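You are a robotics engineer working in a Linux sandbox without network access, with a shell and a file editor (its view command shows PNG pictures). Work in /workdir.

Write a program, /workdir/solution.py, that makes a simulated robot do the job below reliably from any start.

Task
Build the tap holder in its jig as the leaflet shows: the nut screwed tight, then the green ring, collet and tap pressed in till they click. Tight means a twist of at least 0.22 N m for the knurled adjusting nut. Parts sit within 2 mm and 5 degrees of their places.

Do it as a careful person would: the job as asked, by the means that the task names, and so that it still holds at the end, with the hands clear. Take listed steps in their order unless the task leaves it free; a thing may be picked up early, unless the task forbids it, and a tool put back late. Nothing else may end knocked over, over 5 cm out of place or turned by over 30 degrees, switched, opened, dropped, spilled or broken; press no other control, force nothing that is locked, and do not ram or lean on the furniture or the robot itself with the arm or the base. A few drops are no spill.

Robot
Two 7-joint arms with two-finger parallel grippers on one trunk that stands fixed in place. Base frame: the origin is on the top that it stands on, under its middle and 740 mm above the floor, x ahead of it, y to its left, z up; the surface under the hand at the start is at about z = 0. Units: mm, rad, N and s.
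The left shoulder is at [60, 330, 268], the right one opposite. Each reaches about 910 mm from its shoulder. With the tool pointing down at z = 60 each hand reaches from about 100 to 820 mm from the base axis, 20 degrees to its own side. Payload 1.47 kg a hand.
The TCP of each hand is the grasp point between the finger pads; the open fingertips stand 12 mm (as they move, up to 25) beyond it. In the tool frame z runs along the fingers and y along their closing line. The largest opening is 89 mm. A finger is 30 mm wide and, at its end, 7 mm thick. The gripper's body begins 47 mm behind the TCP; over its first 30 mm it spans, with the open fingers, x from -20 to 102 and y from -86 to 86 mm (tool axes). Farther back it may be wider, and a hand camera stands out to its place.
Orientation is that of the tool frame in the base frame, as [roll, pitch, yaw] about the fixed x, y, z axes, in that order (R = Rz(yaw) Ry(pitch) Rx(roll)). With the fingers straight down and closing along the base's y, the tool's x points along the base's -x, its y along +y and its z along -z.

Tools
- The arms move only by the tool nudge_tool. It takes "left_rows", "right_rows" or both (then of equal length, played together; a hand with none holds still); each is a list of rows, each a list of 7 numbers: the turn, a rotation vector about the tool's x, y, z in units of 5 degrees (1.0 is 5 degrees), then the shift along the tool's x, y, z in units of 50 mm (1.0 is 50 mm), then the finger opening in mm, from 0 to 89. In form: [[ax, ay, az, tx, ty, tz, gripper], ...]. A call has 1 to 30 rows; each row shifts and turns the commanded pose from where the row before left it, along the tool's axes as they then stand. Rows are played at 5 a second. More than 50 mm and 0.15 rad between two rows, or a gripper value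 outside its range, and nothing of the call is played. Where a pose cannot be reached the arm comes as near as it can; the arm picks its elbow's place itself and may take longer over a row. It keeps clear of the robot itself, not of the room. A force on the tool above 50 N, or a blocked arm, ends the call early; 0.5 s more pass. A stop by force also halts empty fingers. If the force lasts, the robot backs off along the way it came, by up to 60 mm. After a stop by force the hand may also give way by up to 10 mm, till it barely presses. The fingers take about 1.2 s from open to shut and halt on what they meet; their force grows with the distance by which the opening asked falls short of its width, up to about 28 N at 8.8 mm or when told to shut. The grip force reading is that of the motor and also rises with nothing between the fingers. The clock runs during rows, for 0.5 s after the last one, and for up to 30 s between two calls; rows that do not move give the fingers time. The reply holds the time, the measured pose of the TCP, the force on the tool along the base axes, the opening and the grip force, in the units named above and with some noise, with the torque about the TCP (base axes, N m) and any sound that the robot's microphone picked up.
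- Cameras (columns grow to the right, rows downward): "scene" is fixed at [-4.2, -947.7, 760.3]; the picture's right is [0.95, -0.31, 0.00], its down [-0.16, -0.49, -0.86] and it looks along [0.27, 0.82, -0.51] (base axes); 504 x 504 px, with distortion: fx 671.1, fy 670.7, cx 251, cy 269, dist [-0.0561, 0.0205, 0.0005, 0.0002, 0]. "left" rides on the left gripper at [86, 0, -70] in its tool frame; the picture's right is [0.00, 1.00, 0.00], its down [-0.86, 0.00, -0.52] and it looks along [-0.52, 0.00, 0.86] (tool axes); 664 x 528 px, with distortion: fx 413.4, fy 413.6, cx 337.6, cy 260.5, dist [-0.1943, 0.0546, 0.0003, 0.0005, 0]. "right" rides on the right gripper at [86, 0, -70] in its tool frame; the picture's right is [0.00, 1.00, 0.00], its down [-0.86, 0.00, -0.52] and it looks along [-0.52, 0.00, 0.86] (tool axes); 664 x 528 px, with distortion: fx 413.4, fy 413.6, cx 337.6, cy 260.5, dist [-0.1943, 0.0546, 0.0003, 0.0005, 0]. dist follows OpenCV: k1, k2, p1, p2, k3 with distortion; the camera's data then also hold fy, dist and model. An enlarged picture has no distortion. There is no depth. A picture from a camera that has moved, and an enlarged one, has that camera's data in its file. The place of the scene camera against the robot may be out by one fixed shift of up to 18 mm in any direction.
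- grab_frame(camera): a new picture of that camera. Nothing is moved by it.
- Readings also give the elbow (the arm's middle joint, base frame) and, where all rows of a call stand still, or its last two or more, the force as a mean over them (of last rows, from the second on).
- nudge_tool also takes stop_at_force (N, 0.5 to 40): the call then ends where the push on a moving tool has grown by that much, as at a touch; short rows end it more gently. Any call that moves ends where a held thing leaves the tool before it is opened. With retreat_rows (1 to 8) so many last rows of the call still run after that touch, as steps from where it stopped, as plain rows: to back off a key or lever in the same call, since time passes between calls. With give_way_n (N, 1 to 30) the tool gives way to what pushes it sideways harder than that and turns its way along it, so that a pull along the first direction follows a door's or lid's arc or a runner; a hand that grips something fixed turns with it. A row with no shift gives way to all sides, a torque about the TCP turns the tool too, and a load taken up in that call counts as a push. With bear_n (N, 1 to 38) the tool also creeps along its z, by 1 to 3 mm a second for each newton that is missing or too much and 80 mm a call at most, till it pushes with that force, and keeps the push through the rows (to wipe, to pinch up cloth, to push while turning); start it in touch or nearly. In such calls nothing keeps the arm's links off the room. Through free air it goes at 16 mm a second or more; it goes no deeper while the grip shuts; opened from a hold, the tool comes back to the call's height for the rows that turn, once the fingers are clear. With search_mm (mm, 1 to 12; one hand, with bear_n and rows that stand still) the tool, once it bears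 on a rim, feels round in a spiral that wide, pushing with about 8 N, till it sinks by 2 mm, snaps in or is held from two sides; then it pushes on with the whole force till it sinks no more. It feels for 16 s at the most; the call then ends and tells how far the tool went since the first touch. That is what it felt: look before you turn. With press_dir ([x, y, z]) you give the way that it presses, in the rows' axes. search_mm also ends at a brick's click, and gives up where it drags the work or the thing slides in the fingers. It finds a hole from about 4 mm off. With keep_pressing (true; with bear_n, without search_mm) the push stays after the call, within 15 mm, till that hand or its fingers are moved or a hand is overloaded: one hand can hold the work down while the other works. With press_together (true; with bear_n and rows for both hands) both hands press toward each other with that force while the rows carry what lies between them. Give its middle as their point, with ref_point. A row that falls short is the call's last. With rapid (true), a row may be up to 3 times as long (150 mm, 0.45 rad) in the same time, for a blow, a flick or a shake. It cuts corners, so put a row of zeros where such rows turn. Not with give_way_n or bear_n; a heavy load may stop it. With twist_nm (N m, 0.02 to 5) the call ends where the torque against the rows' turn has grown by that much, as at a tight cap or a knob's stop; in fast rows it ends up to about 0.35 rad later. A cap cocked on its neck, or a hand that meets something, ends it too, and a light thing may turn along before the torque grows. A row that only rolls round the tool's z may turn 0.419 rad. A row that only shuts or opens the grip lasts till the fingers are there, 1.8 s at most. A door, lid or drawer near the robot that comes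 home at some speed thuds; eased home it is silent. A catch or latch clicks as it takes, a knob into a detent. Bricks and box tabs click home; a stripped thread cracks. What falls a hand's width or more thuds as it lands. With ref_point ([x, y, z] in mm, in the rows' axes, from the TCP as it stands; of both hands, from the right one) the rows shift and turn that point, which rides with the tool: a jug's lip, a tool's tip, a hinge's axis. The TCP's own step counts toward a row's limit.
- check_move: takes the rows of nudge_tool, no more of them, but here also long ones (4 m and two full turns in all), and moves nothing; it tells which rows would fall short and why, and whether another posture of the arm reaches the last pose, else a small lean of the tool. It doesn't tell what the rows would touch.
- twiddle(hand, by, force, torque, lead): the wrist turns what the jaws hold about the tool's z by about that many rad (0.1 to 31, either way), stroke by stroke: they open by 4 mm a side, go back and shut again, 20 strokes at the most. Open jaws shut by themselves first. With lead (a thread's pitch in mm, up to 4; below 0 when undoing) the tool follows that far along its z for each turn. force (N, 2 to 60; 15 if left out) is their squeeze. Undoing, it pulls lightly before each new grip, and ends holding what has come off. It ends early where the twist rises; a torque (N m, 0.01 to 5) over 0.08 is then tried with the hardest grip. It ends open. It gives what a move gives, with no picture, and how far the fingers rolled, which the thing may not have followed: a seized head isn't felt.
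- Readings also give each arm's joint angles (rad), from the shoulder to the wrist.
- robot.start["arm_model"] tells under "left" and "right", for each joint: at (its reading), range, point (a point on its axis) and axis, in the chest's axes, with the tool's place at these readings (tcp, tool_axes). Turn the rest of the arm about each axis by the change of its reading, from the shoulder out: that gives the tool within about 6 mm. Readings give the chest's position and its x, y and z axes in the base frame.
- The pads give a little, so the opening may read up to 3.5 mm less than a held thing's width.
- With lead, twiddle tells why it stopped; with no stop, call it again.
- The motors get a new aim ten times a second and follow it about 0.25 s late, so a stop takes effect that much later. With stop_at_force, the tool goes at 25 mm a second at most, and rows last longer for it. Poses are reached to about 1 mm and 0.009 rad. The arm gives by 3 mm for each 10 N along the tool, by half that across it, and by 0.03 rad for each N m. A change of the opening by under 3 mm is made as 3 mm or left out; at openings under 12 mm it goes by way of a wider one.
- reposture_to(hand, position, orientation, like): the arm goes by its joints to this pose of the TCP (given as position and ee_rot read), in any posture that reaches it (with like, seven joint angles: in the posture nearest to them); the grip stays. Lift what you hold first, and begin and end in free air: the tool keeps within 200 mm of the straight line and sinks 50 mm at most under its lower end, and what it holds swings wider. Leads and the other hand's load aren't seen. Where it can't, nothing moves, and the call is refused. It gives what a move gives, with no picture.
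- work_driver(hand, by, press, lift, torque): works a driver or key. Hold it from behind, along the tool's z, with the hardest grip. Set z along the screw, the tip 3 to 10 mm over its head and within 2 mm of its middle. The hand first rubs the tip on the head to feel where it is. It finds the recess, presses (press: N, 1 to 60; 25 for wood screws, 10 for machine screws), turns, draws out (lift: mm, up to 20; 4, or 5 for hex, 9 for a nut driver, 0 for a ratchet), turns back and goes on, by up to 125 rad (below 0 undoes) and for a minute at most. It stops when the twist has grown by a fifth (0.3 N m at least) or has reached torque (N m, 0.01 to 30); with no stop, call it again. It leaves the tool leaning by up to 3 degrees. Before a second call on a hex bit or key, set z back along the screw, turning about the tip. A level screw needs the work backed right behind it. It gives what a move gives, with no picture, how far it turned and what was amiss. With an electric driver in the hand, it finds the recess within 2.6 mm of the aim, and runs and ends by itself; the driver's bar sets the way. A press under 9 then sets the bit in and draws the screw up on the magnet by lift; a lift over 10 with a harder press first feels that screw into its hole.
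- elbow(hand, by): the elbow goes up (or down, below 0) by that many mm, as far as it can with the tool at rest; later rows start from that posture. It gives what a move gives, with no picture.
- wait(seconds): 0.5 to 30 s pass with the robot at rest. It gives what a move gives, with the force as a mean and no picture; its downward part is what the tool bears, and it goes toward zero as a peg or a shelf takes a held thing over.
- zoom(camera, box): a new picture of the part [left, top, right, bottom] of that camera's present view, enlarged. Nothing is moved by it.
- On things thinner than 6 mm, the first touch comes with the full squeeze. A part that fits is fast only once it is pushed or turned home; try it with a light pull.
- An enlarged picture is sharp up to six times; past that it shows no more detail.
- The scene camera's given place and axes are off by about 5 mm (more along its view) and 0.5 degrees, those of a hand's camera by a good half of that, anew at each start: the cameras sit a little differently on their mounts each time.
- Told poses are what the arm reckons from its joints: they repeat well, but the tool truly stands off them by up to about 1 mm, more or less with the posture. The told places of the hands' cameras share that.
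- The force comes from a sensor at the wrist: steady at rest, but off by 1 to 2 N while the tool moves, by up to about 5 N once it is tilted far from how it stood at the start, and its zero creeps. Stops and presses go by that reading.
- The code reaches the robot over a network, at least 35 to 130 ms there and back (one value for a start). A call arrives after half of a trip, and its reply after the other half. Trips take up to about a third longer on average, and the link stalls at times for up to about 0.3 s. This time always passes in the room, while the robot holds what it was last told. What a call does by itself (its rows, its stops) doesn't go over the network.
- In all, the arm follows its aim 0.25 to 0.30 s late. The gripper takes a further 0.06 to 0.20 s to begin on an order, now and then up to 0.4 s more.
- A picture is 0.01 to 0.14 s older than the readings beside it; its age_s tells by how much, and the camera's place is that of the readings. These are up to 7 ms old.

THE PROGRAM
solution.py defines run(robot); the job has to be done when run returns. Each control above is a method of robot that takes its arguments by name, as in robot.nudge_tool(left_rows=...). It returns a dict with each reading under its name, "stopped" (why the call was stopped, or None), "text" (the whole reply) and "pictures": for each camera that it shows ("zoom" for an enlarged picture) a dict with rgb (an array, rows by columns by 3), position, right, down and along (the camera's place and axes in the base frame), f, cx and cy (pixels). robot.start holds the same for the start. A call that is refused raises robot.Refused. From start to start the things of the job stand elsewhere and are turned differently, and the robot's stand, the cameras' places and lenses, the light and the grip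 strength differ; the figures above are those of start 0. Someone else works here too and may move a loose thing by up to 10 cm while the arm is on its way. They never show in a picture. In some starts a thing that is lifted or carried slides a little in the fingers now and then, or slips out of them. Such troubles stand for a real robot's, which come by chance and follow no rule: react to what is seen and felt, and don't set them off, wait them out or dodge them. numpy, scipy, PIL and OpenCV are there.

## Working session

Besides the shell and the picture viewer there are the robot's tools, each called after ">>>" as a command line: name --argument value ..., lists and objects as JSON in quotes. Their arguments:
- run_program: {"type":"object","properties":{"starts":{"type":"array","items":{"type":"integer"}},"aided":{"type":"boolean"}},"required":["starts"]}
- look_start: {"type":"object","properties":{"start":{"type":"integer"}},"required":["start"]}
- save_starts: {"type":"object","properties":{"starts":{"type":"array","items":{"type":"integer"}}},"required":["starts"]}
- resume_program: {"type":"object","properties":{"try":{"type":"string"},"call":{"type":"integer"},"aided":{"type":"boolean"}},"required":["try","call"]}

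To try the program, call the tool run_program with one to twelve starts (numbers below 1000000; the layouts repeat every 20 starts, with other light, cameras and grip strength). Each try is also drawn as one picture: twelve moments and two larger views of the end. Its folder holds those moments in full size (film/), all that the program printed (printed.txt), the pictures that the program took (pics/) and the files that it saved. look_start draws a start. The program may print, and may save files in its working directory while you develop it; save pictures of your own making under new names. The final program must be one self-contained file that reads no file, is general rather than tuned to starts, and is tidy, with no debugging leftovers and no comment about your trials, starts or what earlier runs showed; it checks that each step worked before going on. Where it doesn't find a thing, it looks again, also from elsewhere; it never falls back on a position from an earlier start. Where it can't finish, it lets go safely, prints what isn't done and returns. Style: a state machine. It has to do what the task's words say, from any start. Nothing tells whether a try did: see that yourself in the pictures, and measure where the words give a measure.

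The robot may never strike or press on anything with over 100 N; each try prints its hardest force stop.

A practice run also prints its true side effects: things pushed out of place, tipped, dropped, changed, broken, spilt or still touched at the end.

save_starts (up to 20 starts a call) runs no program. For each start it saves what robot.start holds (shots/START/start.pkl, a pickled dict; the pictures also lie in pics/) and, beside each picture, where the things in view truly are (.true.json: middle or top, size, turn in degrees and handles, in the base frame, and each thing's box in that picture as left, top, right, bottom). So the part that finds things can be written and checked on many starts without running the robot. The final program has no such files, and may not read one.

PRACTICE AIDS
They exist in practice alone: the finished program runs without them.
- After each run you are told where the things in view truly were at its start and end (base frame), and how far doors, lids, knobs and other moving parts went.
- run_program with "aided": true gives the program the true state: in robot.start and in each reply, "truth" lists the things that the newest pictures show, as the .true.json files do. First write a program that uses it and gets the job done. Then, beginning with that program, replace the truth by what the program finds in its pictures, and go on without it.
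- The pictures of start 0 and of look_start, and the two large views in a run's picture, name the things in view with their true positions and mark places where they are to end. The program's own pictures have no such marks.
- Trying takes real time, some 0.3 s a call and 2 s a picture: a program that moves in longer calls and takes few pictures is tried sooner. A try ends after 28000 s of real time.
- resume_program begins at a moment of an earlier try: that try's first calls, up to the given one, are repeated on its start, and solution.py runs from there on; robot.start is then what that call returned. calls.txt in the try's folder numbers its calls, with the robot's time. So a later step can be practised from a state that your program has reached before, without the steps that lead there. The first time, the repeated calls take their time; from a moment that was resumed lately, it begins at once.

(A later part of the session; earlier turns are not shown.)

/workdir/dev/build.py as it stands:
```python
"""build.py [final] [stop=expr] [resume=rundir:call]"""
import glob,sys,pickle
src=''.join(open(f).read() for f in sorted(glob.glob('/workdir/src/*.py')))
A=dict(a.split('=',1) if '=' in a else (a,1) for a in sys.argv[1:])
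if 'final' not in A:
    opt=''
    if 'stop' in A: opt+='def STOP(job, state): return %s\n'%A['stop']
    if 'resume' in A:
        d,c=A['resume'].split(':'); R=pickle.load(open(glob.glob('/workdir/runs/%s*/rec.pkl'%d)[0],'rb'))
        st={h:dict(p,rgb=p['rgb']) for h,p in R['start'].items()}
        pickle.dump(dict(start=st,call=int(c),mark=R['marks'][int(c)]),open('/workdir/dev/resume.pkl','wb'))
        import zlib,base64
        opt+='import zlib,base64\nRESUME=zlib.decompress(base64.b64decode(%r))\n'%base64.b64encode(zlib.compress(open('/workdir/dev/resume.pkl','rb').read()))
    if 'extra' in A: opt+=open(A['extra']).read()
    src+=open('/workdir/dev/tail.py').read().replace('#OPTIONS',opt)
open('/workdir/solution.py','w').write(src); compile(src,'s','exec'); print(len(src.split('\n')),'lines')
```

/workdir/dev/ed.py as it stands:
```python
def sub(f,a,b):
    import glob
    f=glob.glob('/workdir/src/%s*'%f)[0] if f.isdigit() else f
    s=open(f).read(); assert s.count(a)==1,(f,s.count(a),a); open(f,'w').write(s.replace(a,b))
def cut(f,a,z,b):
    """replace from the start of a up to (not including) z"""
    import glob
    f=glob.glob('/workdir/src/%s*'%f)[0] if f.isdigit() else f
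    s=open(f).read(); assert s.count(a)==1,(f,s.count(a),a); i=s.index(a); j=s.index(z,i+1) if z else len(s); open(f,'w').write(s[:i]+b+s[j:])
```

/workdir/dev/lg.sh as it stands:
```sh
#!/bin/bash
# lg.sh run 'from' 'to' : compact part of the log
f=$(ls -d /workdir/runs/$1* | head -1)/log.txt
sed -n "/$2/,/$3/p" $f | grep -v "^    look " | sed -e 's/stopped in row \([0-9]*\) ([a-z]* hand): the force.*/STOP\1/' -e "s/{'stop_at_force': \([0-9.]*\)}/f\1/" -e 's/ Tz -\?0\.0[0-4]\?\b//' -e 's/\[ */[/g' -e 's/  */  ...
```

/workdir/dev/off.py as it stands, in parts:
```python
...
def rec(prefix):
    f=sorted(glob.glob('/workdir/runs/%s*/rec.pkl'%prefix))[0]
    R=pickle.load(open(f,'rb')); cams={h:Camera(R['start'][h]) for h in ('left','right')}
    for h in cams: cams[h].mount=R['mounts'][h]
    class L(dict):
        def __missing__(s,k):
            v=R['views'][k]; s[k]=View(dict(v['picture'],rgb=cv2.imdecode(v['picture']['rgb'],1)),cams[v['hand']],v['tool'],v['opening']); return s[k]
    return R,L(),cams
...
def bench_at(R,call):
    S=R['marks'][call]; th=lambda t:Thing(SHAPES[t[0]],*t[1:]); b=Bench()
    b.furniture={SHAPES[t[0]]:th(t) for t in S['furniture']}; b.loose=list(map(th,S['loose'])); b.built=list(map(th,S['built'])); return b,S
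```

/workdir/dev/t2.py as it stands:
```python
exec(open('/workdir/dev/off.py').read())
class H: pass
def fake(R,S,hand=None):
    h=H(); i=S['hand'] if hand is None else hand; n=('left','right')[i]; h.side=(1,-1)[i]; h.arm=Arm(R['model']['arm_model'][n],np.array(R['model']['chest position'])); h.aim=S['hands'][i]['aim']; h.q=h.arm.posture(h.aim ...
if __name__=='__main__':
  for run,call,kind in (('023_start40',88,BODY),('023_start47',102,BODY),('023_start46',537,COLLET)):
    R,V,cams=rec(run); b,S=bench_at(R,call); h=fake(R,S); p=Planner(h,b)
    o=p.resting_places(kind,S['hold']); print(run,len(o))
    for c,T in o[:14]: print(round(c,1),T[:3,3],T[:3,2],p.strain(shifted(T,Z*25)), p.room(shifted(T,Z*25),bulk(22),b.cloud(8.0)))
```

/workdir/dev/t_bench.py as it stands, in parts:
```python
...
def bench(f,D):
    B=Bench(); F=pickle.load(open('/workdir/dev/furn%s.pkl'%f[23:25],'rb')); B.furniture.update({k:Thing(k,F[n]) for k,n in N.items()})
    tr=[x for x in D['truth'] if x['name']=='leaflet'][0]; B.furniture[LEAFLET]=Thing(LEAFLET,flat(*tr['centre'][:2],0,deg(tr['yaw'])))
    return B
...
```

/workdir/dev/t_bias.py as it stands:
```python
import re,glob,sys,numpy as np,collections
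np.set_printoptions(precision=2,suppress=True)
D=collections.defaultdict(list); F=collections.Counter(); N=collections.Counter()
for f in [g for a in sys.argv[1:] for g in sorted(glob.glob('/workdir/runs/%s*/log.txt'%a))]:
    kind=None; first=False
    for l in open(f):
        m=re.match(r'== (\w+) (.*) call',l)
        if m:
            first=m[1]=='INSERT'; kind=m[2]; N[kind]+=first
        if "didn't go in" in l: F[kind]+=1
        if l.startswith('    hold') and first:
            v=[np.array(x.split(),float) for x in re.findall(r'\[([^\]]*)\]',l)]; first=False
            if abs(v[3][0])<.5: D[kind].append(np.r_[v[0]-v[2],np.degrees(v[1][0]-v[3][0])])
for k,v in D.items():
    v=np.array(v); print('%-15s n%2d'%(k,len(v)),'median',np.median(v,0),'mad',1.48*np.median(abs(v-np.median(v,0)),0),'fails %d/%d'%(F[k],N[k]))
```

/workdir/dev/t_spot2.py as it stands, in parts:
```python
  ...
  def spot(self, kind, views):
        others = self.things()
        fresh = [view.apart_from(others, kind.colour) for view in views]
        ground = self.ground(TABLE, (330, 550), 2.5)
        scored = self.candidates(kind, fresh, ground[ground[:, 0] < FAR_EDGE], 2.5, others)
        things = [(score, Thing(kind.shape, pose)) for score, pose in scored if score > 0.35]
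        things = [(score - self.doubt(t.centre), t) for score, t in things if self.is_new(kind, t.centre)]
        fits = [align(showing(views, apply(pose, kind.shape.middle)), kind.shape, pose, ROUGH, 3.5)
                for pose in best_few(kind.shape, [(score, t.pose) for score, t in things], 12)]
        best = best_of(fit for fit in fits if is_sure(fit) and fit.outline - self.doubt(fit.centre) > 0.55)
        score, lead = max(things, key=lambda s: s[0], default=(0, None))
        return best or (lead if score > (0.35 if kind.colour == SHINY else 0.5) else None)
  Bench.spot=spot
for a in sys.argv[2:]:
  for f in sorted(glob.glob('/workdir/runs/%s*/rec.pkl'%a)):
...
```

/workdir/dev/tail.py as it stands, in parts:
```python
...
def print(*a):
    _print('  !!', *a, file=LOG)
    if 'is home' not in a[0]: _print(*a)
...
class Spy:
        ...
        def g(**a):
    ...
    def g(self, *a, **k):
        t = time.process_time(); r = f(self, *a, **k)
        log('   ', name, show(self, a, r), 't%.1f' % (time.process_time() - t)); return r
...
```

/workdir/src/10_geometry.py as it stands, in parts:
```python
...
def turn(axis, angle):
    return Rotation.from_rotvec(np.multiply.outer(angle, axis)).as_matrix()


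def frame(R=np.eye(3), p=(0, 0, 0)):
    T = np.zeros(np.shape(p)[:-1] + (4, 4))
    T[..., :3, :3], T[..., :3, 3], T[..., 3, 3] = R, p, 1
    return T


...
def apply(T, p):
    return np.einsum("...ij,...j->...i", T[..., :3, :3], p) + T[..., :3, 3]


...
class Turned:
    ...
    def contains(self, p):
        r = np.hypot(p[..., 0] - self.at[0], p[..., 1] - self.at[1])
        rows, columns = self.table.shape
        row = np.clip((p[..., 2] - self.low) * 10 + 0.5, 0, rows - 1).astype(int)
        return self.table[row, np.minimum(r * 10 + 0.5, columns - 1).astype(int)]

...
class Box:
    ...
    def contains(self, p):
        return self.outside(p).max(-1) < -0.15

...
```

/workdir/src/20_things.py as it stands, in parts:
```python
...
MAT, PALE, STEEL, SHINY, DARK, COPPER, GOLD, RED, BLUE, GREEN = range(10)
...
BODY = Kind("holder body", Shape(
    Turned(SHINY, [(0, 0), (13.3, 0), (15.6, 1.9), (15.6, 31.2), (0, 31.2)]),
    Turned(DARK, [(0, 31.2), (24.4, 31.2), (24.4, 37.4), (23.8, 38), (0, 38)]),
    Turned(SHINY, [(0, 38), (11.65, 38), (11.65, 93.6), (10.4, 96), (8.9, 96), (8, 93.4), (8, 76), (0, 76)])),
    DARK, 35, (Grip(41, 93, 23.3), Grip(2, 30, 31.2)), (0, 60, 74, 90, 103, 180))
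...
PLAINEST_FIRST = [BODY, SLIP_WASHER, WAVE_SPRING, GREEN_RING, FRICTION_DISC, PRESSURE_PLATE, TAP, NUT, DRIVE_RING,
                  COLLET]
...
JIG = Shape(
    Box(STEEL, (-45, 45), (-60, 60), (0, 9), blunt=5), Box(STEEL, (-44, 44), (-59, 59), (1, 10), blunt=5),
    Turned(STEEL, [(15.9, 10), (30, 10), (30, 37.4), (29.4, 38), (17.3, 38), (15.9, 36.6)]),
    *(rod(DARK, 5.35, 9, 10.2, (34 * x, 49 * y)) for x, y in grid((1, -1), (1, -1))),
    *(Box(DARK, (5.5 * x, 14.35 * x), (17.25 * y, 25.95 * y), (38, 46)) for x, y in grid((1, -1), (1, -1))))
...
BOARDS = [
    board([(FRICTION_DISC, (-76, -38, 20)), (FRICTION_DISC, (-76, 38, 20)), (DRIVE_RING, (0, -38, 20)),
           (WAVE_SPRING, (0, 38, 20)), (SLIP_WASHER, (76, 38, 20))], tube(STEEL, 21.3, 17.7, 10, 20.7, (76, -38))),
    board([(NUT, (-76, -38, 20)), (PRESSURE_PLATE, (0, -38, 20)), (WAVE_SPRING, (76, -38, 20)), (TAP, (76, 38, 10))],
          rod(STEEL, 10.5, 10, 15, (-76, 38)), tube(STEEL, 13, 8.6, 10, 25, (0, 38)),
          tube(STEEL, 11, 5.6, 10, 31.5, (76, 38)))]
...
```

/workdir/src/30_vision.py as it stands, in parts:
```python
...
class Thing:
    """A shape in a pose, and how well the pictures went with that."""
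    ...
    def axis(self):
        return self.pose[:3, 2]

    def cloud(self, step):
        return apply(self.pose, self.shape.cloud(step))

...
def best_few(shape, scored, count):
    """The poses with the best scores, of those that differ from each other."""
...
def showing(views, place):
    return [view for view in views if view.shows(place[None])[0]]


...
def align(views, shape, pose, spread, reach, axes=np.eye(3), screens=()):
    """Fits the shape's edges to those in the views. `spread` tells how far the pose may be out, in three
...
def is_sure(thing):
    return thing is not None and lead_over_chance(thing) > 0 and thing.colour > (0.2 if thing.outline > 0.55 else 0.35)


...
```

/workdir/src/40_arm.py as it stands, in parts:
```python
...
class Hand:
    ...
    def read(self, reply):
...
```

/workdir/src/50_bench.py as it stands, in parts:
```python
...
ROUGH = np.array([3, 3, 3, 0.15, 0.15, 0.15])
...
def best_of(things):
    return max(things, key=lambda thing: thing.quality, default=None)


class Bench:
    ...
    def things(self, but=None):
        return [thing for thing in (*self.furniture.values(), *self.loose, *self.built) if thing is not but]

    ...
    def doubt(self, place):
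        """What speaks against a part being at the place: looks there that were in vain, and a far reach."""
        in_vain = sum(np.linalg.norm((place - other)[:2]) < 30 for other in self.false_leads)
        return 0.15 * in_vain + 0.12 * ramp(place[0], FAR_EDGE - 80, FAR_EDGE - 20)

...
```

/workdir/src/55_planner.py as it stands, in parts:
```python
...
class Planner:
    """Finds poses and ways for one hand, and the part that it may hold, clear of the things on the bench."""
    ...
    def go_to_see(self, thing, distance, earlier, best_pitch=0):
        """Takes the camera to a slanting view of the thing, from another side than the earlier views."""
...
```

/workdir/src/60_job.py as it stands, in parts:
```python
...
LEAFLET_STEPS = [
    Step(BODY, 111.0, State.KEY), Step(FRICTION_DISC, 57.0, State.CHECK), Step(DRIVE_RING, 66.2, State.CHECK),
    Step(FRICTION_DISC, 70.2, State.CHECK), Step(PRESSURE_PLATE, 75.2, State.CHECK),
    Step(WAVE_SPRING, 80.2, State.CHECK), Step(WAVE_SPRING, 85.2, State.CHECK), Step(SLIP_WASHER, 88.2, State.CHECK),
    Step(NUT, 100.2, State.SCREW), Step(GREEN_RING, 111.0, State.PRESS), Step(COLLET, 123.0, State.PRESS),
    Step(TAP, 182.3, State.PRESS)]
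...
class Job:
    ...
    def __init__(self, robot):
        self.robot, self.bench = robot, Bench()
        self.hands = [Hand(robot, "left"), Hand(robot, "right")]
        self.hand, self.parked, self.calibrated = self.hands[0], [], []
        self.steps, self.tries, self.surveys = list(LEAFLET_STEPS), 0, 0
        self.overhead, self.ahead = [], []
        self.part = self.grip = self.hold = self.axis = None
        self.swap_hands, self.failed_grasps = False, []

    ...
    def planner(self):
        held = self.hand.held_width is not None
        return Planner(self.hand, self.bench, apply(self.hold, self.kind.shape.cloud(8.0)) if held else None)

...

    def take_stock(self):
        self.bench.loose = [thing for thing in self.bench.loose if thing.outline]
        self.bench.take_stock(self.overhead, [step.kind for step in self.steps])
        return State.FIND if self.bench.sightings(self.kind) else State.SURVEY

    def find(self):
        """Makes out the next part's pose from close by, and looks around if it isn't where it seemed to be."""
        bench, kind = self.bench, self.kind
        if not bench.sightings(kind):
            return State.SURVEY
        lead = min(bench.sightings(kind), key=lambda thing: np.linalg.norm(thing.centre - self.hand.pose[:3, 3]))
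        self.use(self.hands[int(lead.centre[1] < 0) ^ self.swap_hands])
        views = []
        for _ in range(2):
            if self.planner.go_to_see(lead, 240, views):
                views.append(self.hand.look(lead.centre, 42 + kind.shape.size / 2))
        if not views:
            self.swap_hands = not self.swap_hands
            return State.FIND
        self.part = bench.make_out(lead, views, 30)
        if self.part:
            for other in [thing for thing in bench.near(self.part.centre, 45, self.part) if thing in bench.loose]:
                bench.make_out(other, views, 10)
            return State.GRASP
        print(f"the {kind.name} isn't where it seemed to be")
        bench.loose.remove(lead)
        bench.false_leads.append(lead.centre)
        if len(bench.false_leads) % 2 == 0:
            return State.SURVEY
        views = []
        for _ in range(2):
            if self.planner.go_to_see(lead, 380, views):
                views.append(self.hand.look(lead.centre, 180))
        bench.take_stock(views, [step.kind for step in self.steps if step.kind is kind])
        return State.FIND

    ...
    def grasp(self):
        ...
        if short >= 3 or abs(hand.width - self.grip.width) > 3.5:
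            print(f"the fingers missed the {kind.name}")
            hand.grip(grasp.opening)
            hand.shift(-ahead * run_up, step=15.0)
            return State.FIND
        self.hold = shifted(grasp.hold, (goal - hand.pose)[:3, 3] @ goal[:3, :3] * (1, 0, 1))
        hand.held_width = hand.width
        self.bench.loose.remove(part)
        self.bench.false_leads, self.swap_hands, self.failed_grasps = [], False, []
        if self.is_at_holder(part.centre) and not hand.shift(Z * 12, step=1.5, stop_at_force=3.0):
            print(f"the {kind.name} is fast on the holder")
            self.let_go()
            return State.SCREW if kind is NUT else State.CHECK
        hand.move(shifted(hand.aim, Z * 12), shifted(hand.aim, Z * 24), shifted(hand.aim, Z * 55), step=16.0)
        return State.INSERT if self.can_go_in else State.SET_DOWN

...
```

```bash
cd /workdir && python3 - <<'E'
exec(open('/workdir/dev/ed.py').read())
cut('50','        score, lead = max(things, key=lambda s: s[0], default=(0, None))','    def take_stock','''        fits = [align(showing(views, apply(pose, kind.shape.middle)), kind.shape, pose, ROUGH, 3.5)
                for pose in best_few(kind.shape, [(score, t.pose) for score, t in things], 12)]
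        best = best_of(fit for fit in fits if is_sure(fit) and fit.outline - self.doubt(fit.centre) > 0.55)
        score, lead = max(things, key=lambda s: s[0], default=(0, None))
        return best or (lead if score > (0.35 if kind.colour == SHINY else 0.5) else None)

''')
sub('60','''            if self.planner.go_to_see(lead, 240, views):''','''            if self.planner.go_to_see(lead, 240, views + self.vain_views):''')
sub('60','''        bench.false_leads.append(lead.centre)
''','''        bench.false_leads.append(lead.centre)
        self.vain_views += views
''')
sub('60','''        self.overhead, self.ahead = [], []
        self.part =''','''        self.overhead, self.ahead, self.vain_views = [], [], []
        self.part =''')
sub('60','''        self.bench.false_leads, self.swap_hands, self.failed_grasps = [], False, []
''','''        self.bench.false_leads, self.vain_views, self.failed_grasps, self.swap_hands = [], [], [], False
''')
E
cat > dev/t_mc.py <<'E'
exec(open('/workdir/dev/t2.py').read().split("if __name__")[0])
kind={k.name.split()[0]:k for k in PLAINEST_FIRST}[sys.argv[1]]; rng=np.random.default_rng(int(sys.argv[2])); N=int(sys.argv[3]); out=[]
for run in sys.argv[4:]:
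    R,V,cams=rec(run)
    c=min(c for c,m in R['marks'].items() if m['state']=='GRASP' and LEAFLET_STEPS[-m['steps']].kind is kind); n=0
    while n<N:
        b,S=bench_at(R,c); del b.loose[S['part']]
        base=[b.furniture[BOARDS[1].bare],b.furniture[BOARDS[0].bare],b.furniture[JIG]][rng.choice(3,p=[.6,.2,.2]) if kind is not BODY else rng.choice(3,p=[.2,.6,.2])]
        xy=apply(base.pose,np.r_[rng.uniform(-1,1,2)*((150,110) if base.shape is not JIG else (80,95)),0])
        if not 120<xy[0]<520: continue
        Rm=turn(Z,rng.uniform(0,6.3))@turn(Y,0 if kind.is_ring else np.pi/2); cl=(kind.shape.cloud(4.0)-kind.shape.middle)@Rm.T
        for z in 0,10:
            t=Thing(kind.shape,frame(Rm,xy+Z*(z-cl[:,2].min()+.1))@frame(p=-kind.shape.middle),.8,.9); P=t.cloud(4.0)
            if not any(o.shape.contains(apply(np.linalg.inv(o.pose),P)).any() for o in b.things()): break
        else: continue
        if z and not any(o.shape.contains(apply(np.linalg.inv(o.pose),(xy+Z*5)[None])).any() for o in b.things()): continue
        b.loose.append(t); n+=1; h=fake(R,S,int(xy[1]<0))
        if h.q is None: h.q=np.zeros(7)
        t0=time.time(); g=Planner(h,b).grasp(t,[]); out.append(g.cost if g else np.inf)
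        if g is None or g.cost>26: print(run,'local',apply(np.linalg.inv(base.pose),t.centre).round(0),'size %d'%base.shape.size,'ax',(t.axis@base.pose[:3,:3]),'cost %.1f t%.0f'%(out[-1],time.time()-t0),flush=True)
out=np.array(out); print(kind.name,len(out),'none',np.isinf(out).sum(),'pct',np.percentile(np.minimum(out,99),[50,75,90]))
E
timeout 560 python3 dev/t_mc.py collet 1 25 030_start101 030_start104 030_start109 030_start111 > /tmp/a.txt & timeout 560 python3 dev/t_mc.py green 1 25 030_start101 030_start104 030_start109 030_start111 > /tmp/b.txt; wait; cat /tmp/a.txt /tmp/b.txt
```

```text
030_start104 local [37. 19. 21.] size 120 ax [-0.24  0.97  0.  ] cost inf t37
030_start104 local [-132.   31.   11.] size 230 ax [-0.29  0.96  0.  ] cost inf t3
030_start109 local [-13. -45.  21.] size 120 ax [0.99 0.13 0.  ] cost 29.6 t33
030_start109 local [  84. -106.   11.] size 230 ax [-0.9   0.43  0.  ] cost 32.4 t1
030_start111 local [ -1. -70.  21.] size 230 ax [0.99 0.1  0.  ] cost 40.3 t7
030_start111 local [  66. -102.   11.] size 230 ax [0.13 0.99 0.  ] cost 29.6 t1
030_start111 local [37. 18. 21.] size 230 ax [-0.09  1.    0.  ] cost 27.0 t12
collet 100 none 2 pct [16.62 20.48 24.21]
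green ring 100 none 0 pct [2.99 4.41 6.55]
```

```bash
cd /workdir && N=32 dev/lg.sh 030_start106 '== GRASP green' '== PRESS green' | cut -c1-150; N=22 dev/lg.sh 030_start111 '== INSERT adjusting' '== SCREW' | cut -c1-150; python3 dev/t_bias.py 030
```

```text
== GRASP green ring call 445 clock 750 tries 1 real 1058 cpu 83
 grasp [447.5 -195.6 26.1] r[0. 0. -160.] lean 0 hold [0. 0. 25.8] open 51 w 35 cost 2.2 t0.3
 #446 r n1 [480.2 -214.3 138.4] r[-0.1 0. 150. ] w50.9 F [-0.2 0.1 0.1] 
 #447 r n2 [480.2 -214.1 200.1] r[-0.2 0. 150. ] w50.9 F [0. 0.1 -0.1] 
 #448 r repos n0 [447.1 -195.6 200.1] r[-0.2 0. -159.8] w50.9 F [-0.3 0.3 -0.3] 
 #450 r n4 [447.8 -195.7 75.2] r[-0.2 -0.1 -159.9] w50.9 F [0. 0.1 -0.2] 
 fit green ring [446.6 -196.2 4.1] ax[0. -0. 1.] (0.73 0.99) moved [-0.9 -0.66 -1.13]
 #453 r n3 [446.1 -196.1 42. ] r[-0.2 -0.1 -160. ] w50.9 F [-0.1 0.2 -0.2] 
 #454 r n3 [446.3 -196.1 30.1] r[-0.2 -0.1 -159.9] w50.9 F [0. 0.3 -0.1] f6.0 
 #455 r n4 [446.7 -196. 25.4] r[-0.2 -0.1 -160. ] w50.9 F [0. 0.2 -0.1] f4.0 
 #456 r n1 [446.6 -195.9 25.3] r[-0.2 -0.1 -160. ] w34.7 F [-0.1 0.4 0.1] 
 #457 r n4 [445.8 -196.4 80.5] r[-0.2 0. -160. ] w34.7 F [-0.2 0.2 0.1] 
== INSERT green ring call 457 clock 764 tries 1 real 1069 cpu 83
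 #459 r n11 [349.4 1.5 192.7] r[0.1 0. -160.1] w34.7 F [-0.1 0.1 -0.3] 
 carry True t0.1
 hold [-0.15 0.19 25.83] [0.01 -0. -1. ] was [-0.13 0. 26.14] [0. 0. -1.] [0.7 0.7 0.27 0.37 0.14]
 mouth size26 [350.6 -1.3 63. ] ax[-0. -0. 1.] (0.71 0.89) [0.71 0.35 0.71 0.35 0.29]
 #461 r n4 [350.1 -0.9 140.3] r[0.1 0.5 -176.2] w34.7 F [0. 0.3 -0.1] 
 #462 r n11 [349.8 -1.1 133.1] r[-0.1 0.4 -144.9] w34.7 F [0. 0.3 -0.2] f7.0 STOP10
 !! the green ring didn't go in
 #463 r n5 [349.2 -1.4 192.7] r[-0.1 0.4 -145. ] w34.7 F [0.1 0.5 -0.2] 
 hold [-0.23 0.3 25.98] [0.04 -0. -1. ] was [-0.15 0.19 25.83] [0.01 -0. -1. ] [0.68 0.68 0.29 0.67 0.35]
 mouth size26 [350.7 -1. 63. ] ax[-0. -0. 1.] (0.71 0.93) [0.71 0.32 0.71 0.37 0.35]
 #465 r n4 [349.9 -0.6 140. ] r[-0.5 2.2 -160.5] w34.7 F [-0.2 0.1 -0.1] 
 #466 r n11 [349.9 -1.8 133.2] r[-0.4 1.9 -130.6] w34.7 F [-0.1 0.3 0. ] f7.0 STOP10
 !! the green ring didn't go in
 #467 r n5 [349.9 -1.8 191.9] r[-0.4 1.9 -130.6] w34.7 F [-0.3 0.2 -0.4] 
 hold [-0.58 0.3 25.76] [0.05 -0. -1. ] was [-0.23 0.3 25.98] [0.04 -0. -1. ] [0.73 0.71 0.26 0.34 0.18]
 mouth size26 [350.6 -1.4 62.8] ax[-0. -0. 1.] (0.70 0.90) [0.37 0.35 0.7 0.36 0.7 ]
 #469 r n4 [348.9 -2.7 139.8] r[-0.1 2.9 -114.2] w34.7 F [-0.1 0.2 -0.1] 
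 #470 r n11 [349.2 -2. 128.6] r[-0.2 2.8 -158.5] w34.7 F [-0.9 0.8 0.1] f7.0 
 #471 r n3 [349.3 -1.8 127.6] r[-0.2 2.8 -158.5] w34.7 F [-0.5 0.6 0.7] f4.0 STOP3
== INSERT adjusting nut call 416 clock 606 tries 1 real 769 cpu 80
 #418 r n10 [349.5 -0.5 187.2] r[0.1 0.1 -140.2] w43.5 F [-0.6 -0.3 -1. ] 
 carry True t0.1
 hold [-0.81 -0.12 21.49] [0.01 0. -1. ] was [-0.33 0. 21.21] [0. 0. -1.] [0.69 0.68 0.34 0.3 0.18]
 mouth size26 [350.1 -0. 63. ] ax[-0. -0. 1.] (0.74 0.86) [0.73 0.74 0.73 0.46 0.37]
 #420 r n4 [350.6 0.3 135.5] r[0.2 0.5 -156.2] w43.5 F [-0.3 0.2 -1.2] 
 #421 r n11 [350.4 0.4 129.2] r[0. 0.2 -123.2] w43.5 F [-1.2 -1.2 -1.5] f7.0 STOP10
 !! the adjusting nut didn't go in
 #422 r n5 [350.5 0.3 189.4] r[-0. 0.4 -123.2] w43.5 F [-0.2 -0.1 -0.9] 
 hold [-1.78 -0.1 22.69] [0.03 -0. -1. ] was [-0.81 -0.12 21.49] [0.01 0. -1. ] [0.68 0.68 0.27 0.15 0.28]
 mouth size26 [350.1 -0. 63. ] ax[-0. -0. 1.] (0.70 0.80) [0.7 0.7 0.7 0.49 0.33]
 #424 r n4 [351.4 1.9 137.7] r[0.2 2.1 -107.4] w43.5 F [-0.3 -0.2 -0.9] 
 #425 r n11 [351.4 0.4 128.7] r[-0. 1.4 -144.7] w43.5 F [-1.5 -1.2 -1.2] f7.0 STOP11
 #426 r n14 [350.7 0.3 114.6] r[-0.1 1.5 -144.7] w43.5 F [-1.5 -1. -0.1] f4.0 STOP12
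 #427 r n4 [350.7 0.3 114.6] r[-0.1 1.5 -144.7] w43.5 F [-1.6 -1. 0.2] f4.0 STOP2
 #428 r n1 [352.2 1.2 114.9] r[-0.1 1.5 -144.7] w57.9 F [-0.4 -0.2 0.1] 
 #429 r n4 [350.5 0.2 160.4] r[-0.1 1.5 -144.7] w57.9 F [-0.2 0. 0.1] 
== SCREW adjusting nut call 429 clock 626 tries 1 real 815 cpu 81
holder body     n 9 median [-0.04 -0.1   0.13  0.  ] mad [0.31 0.27 0.28 0.  ] fails 0/9
friction disc   n16 median [-0.23  0.04  0.32  0.  ] mad [0.33 0.15 0.26 0.  ] fails 0/16
drive ring      n 8 median [-0.36  0.01  0.47 -0.57] mad [0.48 0.32 0.68 0.85] fails 0/8
pressure plate  n 8 median [-0.03  0.17 -0.02  0.  ] mad [0.23 0.24 0.3  0.  ] fails 0/8
wave spring     n16 median [-0.37  0.1  -0.    1.15] mad [0.4  0.21 0.37 0.  ] fails 0/16
slip washer     n 8 median [-0.24  0.03  0.12  0.29] mad [0.14 0.17 0.26 0.42] fails 0/8
adjusting nut   n 8 median [-0.61  0.15  0.42  0.  ] mad [0.24 0.16 0.47 0.  ] fails 1/9
green ring      n 8 median [-0.27  0.16  0.11  0.57] mad [0.33 0.18 0.27 0.  ] fails 2/8
collet          n 7 median [-1.1   0.11  1.1   1.72] mad [0.12 0.22 0.27 0.  ] fails 0/7
tap             n 7 median [-1.54 -0.18  0.4   0.57] mad [0.73 0.33 1.24 0.85] fails 0/7
```

```bash
cd /workdir && python3 dev/build.py stop="job.tries>9"
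```

```text
1929 lines
```

>>> run_program --starts '[115,117,118,119,108,124,120,127]' --aided true

```text
start 115: the program ran to its end; ended at 1096 s after 697 calls; force stops 0; side effects: none; picture: runs/031_start115/film.png
truly, at the start (base frame, mm): holder body middle [216.0, 149.0, 48.0], turned -48.0 degrees; friction disc middle [387.0, 322.0, 22.0], turned -78.0 degrees; drive ring middle [328.0, 232.0, 25.0], turned -78.0 degrees; friction disc middle [312.0, 306.0, 22.0], turned -78.0 degrees; pressure plate middle [235.0, -246.0, 23.0], turned -66.0 degrees; wave spring middle [402.0, 248.0, 23.0], turned -78.0 degrees; wave spring middle [266.0, -316.0, 23.0], turned -66.0 degrees; slip washer middle [418.0, 173.0, 22.0], turned -78.0 degrees; knurled adjusting nut middle [204.0, -177.0, 26.0], turned -66.0 degrees; size ring middle [470.0, -283.0, 5.0], turned -75.0 degrees; tap collet middle [284.0, -79.0, 10.0], turned -108.0 degrees; machine tap middle [336.0, -285.0, 53.0], turned -66.0 degrees; leaflet middle [627.0, 139.0, 133.0], turned -91.0 degrees; ring board middle [365.0, 240.0, 13.0], turned -78.0 degrees; fittings board middle [270.0, -231.0, 16.0], turned -66.0 degrees; tap box middle [670.0, -420.0, 11.0], turned -86.0 degrees
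truly, at the end (base frame, mm): holder body middle [350.0, 1.0, 63.0], turned 90.0 degrees; friction disc middle [350.0, 1.0, 68.0], turned -47.0 degrees; drive ring middle [350.0, 1.0, 61.0], turned -50.0 degrees; friction disc middle [350.0, 1.0, 55.0], turned -50.0 degrees; pressure plate middle [350.0, 1.0, 72.0], turned -37.0 degrees; wave spring middle [350.0, 1.0, 77.0], turned -50.0 degrees; wave spring middle [350.0, 1.0, 82.0], turned -6.0 degrees; slip washer middle [350.0, 1.0, 86.0], turned -79.0 degrees; knurled adjusting nut middle [350.0, 1.0, 94.0], turned -93.0 degrees; size ring middle [350.0, 1.0, 106.0], turned -48.0 degrees; tap collet middle [350.0, 1.0, 109.0], turned -172.0 degrees; machine tap middle [350.0, 1.0, 140.0], turned -35.0 degrees
the body's dogs didn't find the slots
the adjusting nut didn't go in
the tap holder is built

start 117: the program ran to its end; ended at 1101 s after 699 calls; force stops 0; side effects: none; picture: runs/031_start117/film.png
truly, at the start (base frame, mm): holder body middle [121.0, 189.0, 48.0], turned -66.0 degrees; friction disc middle [377.0, 302.0, 22.0], turned -77.0 degrees; drive ring middle [320.0, 210.0, 25.0], turned -77.0 degrees; friction disc middle [303.0, 284.0, 22.0], turned -77.0 degrees; pressure plate middle [389.0, -251.0, 23.0], turned -94.0 degrees; wave spring middle [394.0, 228.0, 23.0], turned -77.0 degrees; wave spring middle [384.0, -327.0, 23.0], turned -94.0 degrees; slip washer middle [412.0, 154.0, 22.0], turned -77.0 degrees; knurled adjusting nut middle [394.0, -175.0, 26.0], turned -94.0 degrees; size ring middle [392.0, -47.0, 15.0], turned 58.0 degrees; tap collet middle [453.0, -18.0, 11.0], turned 131.0 degrees; machine tap middle [460.0, -332.0, 53.0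], turned -94.0 degrees; ring board middle [357.0, 219.0, 13.0], turned -77.0 degrees; leaflet middle [630.0, 139.0, 133.0], turned -88.0 degrees; fittings board middle [427.0, -254.0, 16.0], turned -94.0 degrees
truly, at the end (base frame, mm): holder body middle [350.0, 0.0, 63.0], turned -89.0 degrees; friction disc middle [350.0, 0.0, 68.0], turned -104.0 degrees; drive ring middle [351.0, 0.0, 61.0], turned -49.0 degrees; friction disc middle [350.0, 0.0, 55.0], turned -49.0 degrees; pressure plate middle [351.0, 1.0, 72.0], turned -66.0 degrees; wave spring middle [351.0, 1.0, 77.0], turned -49.0 degrees; wave spring middle [351.0, 1.0, 82.0], turned -66.0 degrees; slip washer middle [351.0, 0.0, 86.0], turned -105.0 degrees; knurled adjusting nut middle [350.0, 0.0, 94.0], turned -24.0 degrees; size ring middle [350.0, 0.0, 106.0], turned 116.0 degrees; tap collet middle [350.0, 0.0, 109.0], turned 116.0 degrees; machine tap middle [350.0, 0.0, 140.0], turned -66.0 degrees
the fingers missed the holder body
the holder body isn't where it seemed to be
the tap holder is built

start 118: the program ran to its end; ended at 1056 s after 673 calls; force stops 0; side effects: none; picture: runs/031_start118/film.png
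truly, at the start (base frame, mm): holder body middle [236.0, -39.0, 48.0], turned 10.0 degrees; friction disc middle [322.0, 326.0, 22.0], turned -76.0 degrees; drive ring middle [266.0, 234.0, 25.0], turned -76.0 degrees; friction disc middle [248.0, 308.0, 22.0], turned -76.0 degrees; pressure plate middle [238.0, -216.0, 23.0], turned -82.0 degrees; wave spring middle [340.0, 252.0, 23.0], turned -76.0 degrees; wave spring middle [248.0, -291.0, 23.0], turned -82.0 degrees; slip washer middle [358.0, 178.0, 22.0], turned -76.0 degrees; knurled adjusting nut middle [228.0, -140.0, 26.0], turned -82.0 degrees; size ring middle [363.0, -265.0, 13.0], turned -169.0 degrees; tap collet middle [324.0, -338.0, 11.0], turned 28.0 degrees; machine tap middle [324.0, -281.0, 53.0], turned -82.0 degrees; leaflet middle [628.0, 111.0, 133.0], turned -95.0 degrees; fittings board middle [276.0, -210.0, 16.0], turned -82.0 degrees; ring board middle [303.0, 243.0, 13.0], turned -76.0 degrees; tap box middle [670.0, -420.0, 11.0], turned -86.0 degrees
truly, at the end (base frame, mm): holder body middle [350.0, 1.0, 63.0], turned -89.0 degrees; friction disc middle [350.0, 0.0, 68.0], turned -48.0 degrees; drive ring middle [351.0, 1.0, 61.0], turned -104.0 degrees; friction disc middle [350.0, 1.0, 55.0], turned -48.0 degrees; pressure plate middle [350.0, 1.0, 72.0], turned -54.0 degrees; wave spring middle [350.0, 1.0, 77.0], turned -101.0 degrees; slip washer middle [350.0, 0.0, 86.0], turned -104.0 degrees; knurled adjusting nut middle [350.0, 1.0, 94.0], turned -97.0 degrees; size ring middle [350.0, 1.0, 106.0], turned -151.0 degrees; tap collet middle [350.0, 1.0, 109.0], turned -45.0 degrees; machine tap middle [350.0, 1.0, 140.0], turned -55.0 degrees
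the green ring didn't go in
the collet seems to have moved
the tap holder is built

start 119: the program ran to its end; ended at 1352 s after 860 calls; force stops 0; side effects: none; picture: runs/031_start119/film.png
truly, at the start (base frame, mm): holder body middle [142.0, 171.0, 48.0], turned 67.0 degrees; friction disc middle [324.0, 395.0, 22.0], turned -78.0 degrees; drive ring middle [266.0, 304.0, 25.0], turned -78.0 degrees; friction disc middle [250.0, 378.0, 22.0], turned -78.0 degrees; pressure plate middle [255.0, -188.0, 23.0], turned -86.0 degrees; wave spring middle [340.0, 320.0, 23.0], turned -78.0 degrees; wave spring middle [261.0, -263.0, 23.0], turned -86.0 degrees; slip washer middle [357.0, 246.0, 22.0], turned -78.0 degrees; knurled adjusting nut middle [249.0, -112.0, 26.0], turned -86.0 degrees; size ring middle [390.0, -12.0, 5.0], turned -147.0 degrees; tap collet middle [175.0, -37.0, 11.0], turned 146.0 degrees; machine tap middle [336.0, -258.0, 53.0], turned -86.0 degrees; leaflet middle [548.0, 205.0, 133.0], turned -86.0 degrees; ring board middle [303.0, 312.0, 13.0], turned -78.0 degrees; fittings board middle [293.0, -185.0, 16.0], turned -86.0 degrees
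truly, at the end (base frame, mm): holder body middle [300.0, 50.0, 63.0], turned 90.0 degrees; friction disc middle [301.0, 50.0, 68.0], turned -106.0 degrees; drive ring middle [301.0, 50.0, 61.0], turned -49.0 degrees; friction disc middle [300.0, 51.0, 55.0], turned -49.0 degrees; pressure plate middle [300.0, 51.0, 72.0], turned -28.0 degrees; wave spring middle [301.0, 50.0, 77.0], turned -51.0 degrees; slip washer middle [301.0, 51.0, 86.0], turned -106.0 degrees; knurled adjusting nut middle [300.0, 50.0, 94.0], turned -93.0 degrees; size ring middle [300.0, 50.0, 106.0], turned -54.0 degrees; tap collet middle [300.0, 50.0, 109.0], turned 86.0 degrees; machine tap middle [300.0, 50.0, 140.0], turned -45.0 degrees
the body's dogs didn't find the slots
the adjusting nut didn't go in
the green ring didn't go in
the green ring didn't go in
the tap didn't go in
the tap didn't go in
the tap didn't go in
the tap didn't go in
the tap didn't go in
the tap didn't go in
the tap didn't go in
the tap didn't go in
the tap didn't go in
the tap didn't go in
the tap didn't go in
the tap didn't go in
the tap didn't go in
the tap didn't go in
the tap didn't go in
the tap didn't go in
the tap didn't go in
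the tap didn't go in
the tap didn't go in
the tap didn't go in
the tap didn't go in
the tap didn't go in
the tap didn't go in
the tap didn't go in
the tap didn't go in
the tap didn't go in
the tap holder is built

start 108: the program ran to its end; ended at 1048 s after 653 calls; force stops 0; side effects: none; picture: runs/031_start108/film.png
truly, at the start (base frame, mm): holder body middle [425.0, 207.0, 48.0], turned -4.0 degrees; friction disc middle [286.0, 269.0, 22.0], turned -73.0 degrees; drive ring middle [236.0, 174.0, 25.0], turned -73.0 degrees; friction disc middle [213.0, 247.0, 22.0], turned -73.0 degrees; pressure plate middle [264.0, -213.0, 23.0], turned -82.0 degrees; wave spring middle [308.0, 197.0, 23.0], turned -73.0 degrees; wave spring middle [274.0, -288.0, 23.0], turned -82.0 degrees; slip washer middle [331.0, 124.0, 22.0], turned -73.0 degrees; knurled adjusting nut middle [254.0, -137.0, 26.0], turned -82.0 degrees; size ring middle [446.0, -295.0, 5.0], turned -156.0 degrees; tap collet middle [211.0, 17.0, 11.0], turned -14.0 degrees; machine tap middle [350.0, -278.0, 53.0], turned -82.0 degrees; leaflet middle [590.0, 92.0, 133.0], turned -92.0 degrees; fittings board middle [302.0, -208.0, 16.0], turned -82.0 degrees; ring board middle [272.0, 185.0, 13.0], turned -73.0 degrees; tap box middle [670.0, -420.0, 11.0], turned -86.0 degrees
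truly, at the end (base frame, mm): holder body middle [350.0, 0.0, 63.0], turned 91.0 degrees; drive ring middle [351.0, -1.0, 61.0], turned -100.0 degrees; pressure plate middle [350.0, 0.0, 72.0], turned -54.0 degrees; wave spring middle [350.0, 0.0, 77.0], turned -44.0 degrees; slip washer middle [351.0, 0.0, 86.0], turned -101.0 degrees; knurled adjusting nut middle [350.0, 0.0, 94.0], turned 20.0 degrees; size ring middle [350.0, 0.0, 106.0], turned -128.0 degrees; tap collet middle [350.0, 0.0, 109.0], turned -137.0 degrees; machine tap middle [350.0, 0.0, 140.0], turned -55.0 degrees
the fingers missed the collet
the collet isn't where it seemed to be
the collet didn't go in
the tap holder is built

start 124: the program ran to its end; ended at 1084 s after 679 calls; force stops 0; side effects: none; picture: runs/031_start124/film.png
truly, at the start (base frame, mm): holder body middle [202.0, 169.0, 48.0], turned -51.0 degrees; friction disc middle [423.0, 257.0, 22.0], turned -88.0 degrees; drive ring middle [350.0, 179.0, 25.0], turned -88.0 degrees; friction disc middle [347.0, 254.0, 22.0], turned -88.0 degrees; pressure plate middle [302.0, -215.0, 23.0], turned -90.0 degrees; wave spring middle [426.0, 181.0, 23.0], turned -88.0 degrees; wave spring middle [302.0, -291.0, 23.0], turned -90.0 degrees; slip washer middle [429.0, 105.0, 22.0], turned -88.0 degrees; knurled adjusting nut middle [302.0, -139.0, 26.0], turned -90.0 degrees; size ring middle [486.0, -238.0, 5.0], turned 75.0 degrees; tap collet middle [233.0, -242.0, 11.0], turned -27.0 degrees; machine tap middle [378.0, -291.0, 53.0], turned -90.0 degrees; ring board middle [388.0, 180.0, 13.0], turned -88.0 degrees; fittings board middle [340.0, -215.0, 16.0], turned -90.0 degrees; leaflet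 middle [610.0, 63.0, 133.0], turned -84.0 degrees
truly, at the end (base frame, mm): holder body middle [350.0, 1.0, 63.0], turned -90.0 degrees; friction disc middle [351.0, 1.0, 68.0], turned -116.0 degrees; drive ring middle [350.0, 1.0, 61.0], turned -60.0 degrees; friction disc middle [350.0, 1.0, 55.0], turned -116.0 degrees; pressure plate middle [350.0, 1.0, 72.0], turned -62.0 degrees; wave spring middle [350.0, 1.0, 77.0], turned -116.0 degrees; wave spring middle [350.0, 1.0, 82.0], turned -62.0 degrees; slip washer middle [350.0, 1.0, 86.0], turned -117.0 degrees; knurled adjusting nut middle [350.0, 1.0, 94.0], turned -50.0 degrees; size ring middle [350.0, 1.0, 106.0], turned 48.0 degrees; tap collet middle [350.0, 1.0, 109.0], turned -104.0 degrees; machine tap middle [350.0, 1.0, 140.0], turned -62.0 degrees
the green ring seems to have moved
the green ring isn't where it seemed to be
the tap holder is built

start 120: the program ran to its end; ended at 1126 s after 706 calls; force stops 0; side effects: none; picture: runs/031_start120/film.png
truly, at the start (base frame, mm): holder body middle [489.0, 120.0, 24.0], turned 89.0 degrees; friction disc middle [293.0, 355.0, 22.0], turned -83.0 degrees; drive ring middle [227.0, 270.0, 25.0], turned -83.0 degrees; friction disc middle [218.0, 346.0, 22.0], turned -83.0 degrees; pressure plate middle [297.0, -139.0, 23.0], turned -111.0 degrees; wave spring middle [302.0, 279.0, 23.0], turned -83.0 degrees; wave spring middle [271.0, -210.0, 23.0], turned -111.0 degrees; slip washer middle [311.0, 204.0, 22.0], turned -83.0 degrees; knurled adjusting nut middle [324.0, -68.0, 26.0], turned -111.0 degrees; size ring middle [294.0, 59.0, 11.0], turned 108.0 degrees; tap collet middle [358.0, -205.0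, 21.0], turned 9.0 degrees; machine tap middle [342.0, -237.0, 53.0], turned -111.0 degrees; fittings board middle [333.0, -153.0, 16.0], turned -111.0 degrees; leaflet middle [596.0, 279.0, 133.0], turned -78.0 degrees; ring board middle [265.0, 275.0, 13.0], turned -83.0 degrees; tap box middle [670.0, -320.0, 11.0], turned -86.0 degrees
truly, at the end (base frame, mm): holder body middle [350.0, 100.0, 63.0], turned -89.0 degrees; friction disc middle [350.0, 100.0, 55.0], turned -54.0 degrees; drive ring middle [350.0, 99.0, 61.0], turned -54.0 degrees; pressure plate middle [350.0, 99.0, 72.0], turned -83.0 degrees; wave spring middle [350.0, 100.0, 77.0], turned -54.0 degrees; wave spring middle [351.0, 100.0, 82.0], turned -82.0 degrees; slip washer middle [350.0, 100.0, 86.0], turned -111.0 degrees; knurled adjusting nut middle [350.0, 100.0, 94.0], turned -41.0 degrees; size ring middle [350.0, 100.0, 106.0], turned 111.0 degrees; tap collet middle [350.0, 100.0, 109.0], turned 132.0 degrees; machine tap middle [350.0, 100.0, 140.0], turned -83.0 degrees
the collet isn't where it seemed to be
the tap holder is built

start 127: the program ran to its end; ended at 1039 s after 657 calls; force stops 0; side effects: none; picture: runs/031_start127/film.png
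truly, at the start (base frame, mm): holder body middle [486.0, 84.0, 22.0], turned -64.0 degrees; friction disc middle [248.0, 229.0, 22.0], turned -84.0 degrees; drive ring middle [180.0, 146.0, 25.0], turned -84.0 degrees; friction disc middle [172.0, 221.0, 22.0], turned -84.0 degrees; pressure plate middle [256.0, -233.0, 23.0], turned -100.0 degrees; wave spring middle [256.0, 154.0, 23.0], turned -84.0 degrees; wave spring middle [243.0, -308.0, 23.0], turned -100.0 degrees; slip washer middle [264.0, 78.0, 22.0], turned -84.0 degrees; knurled adjusting nut middle [270.0, -159.0, 26.0], turned -100.0 degrees; size ring middle [297.0, -58.0, 11.0], turned 45.0 degrees; tap collet middle [453.0, -193.0, 11.0], turned 106.0 degrees; machine tap middle [317.0, -322.0, 53.0], turned -100.0 degrees; leaflet middle [633.0, 79.0, 133.0], turned -86.0 degrees; ring board middle [218.0, 150.0, 13.0], turned -84.0 degrees; fittings board middle [294.0, -240.0, 16.0], turned -100.0 degrees
truly, at the end (base frame, mm): holder body middle [350.0, 0.0, 63.0], turned -89.0 degrees; friction disc middle [350.0, 0.0, 55.0], turned -55.0 degrees; drive ring middle [350.0, -1.0, 61.0], turned -111.0 degrees; pressure plate middle [350.0, 0.0, 72.0], turned -71.0 degrees; wave spring middle [350.0, 0.0, 77.0], turned -55.0 degrees; wave spring middle [350.0, 0.0, 82.0], turned -72.0 degrees; slip washer middle [350.0, 0.0, 86.0], turned -56.0 degrees; knurled adjusting nut middle [350.0, 0.0, 94.0], turned 180.0 degrees; size ring middle [350.0, 0.0, 106.0], turned 70.0 degrees; tap collet middle [350.0, 0.0, 109.0], turned 116.0 degrees; machine tap middle [350.0, 0.0, 140.0], turned -72.0 degrees
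the tap holder is built
```

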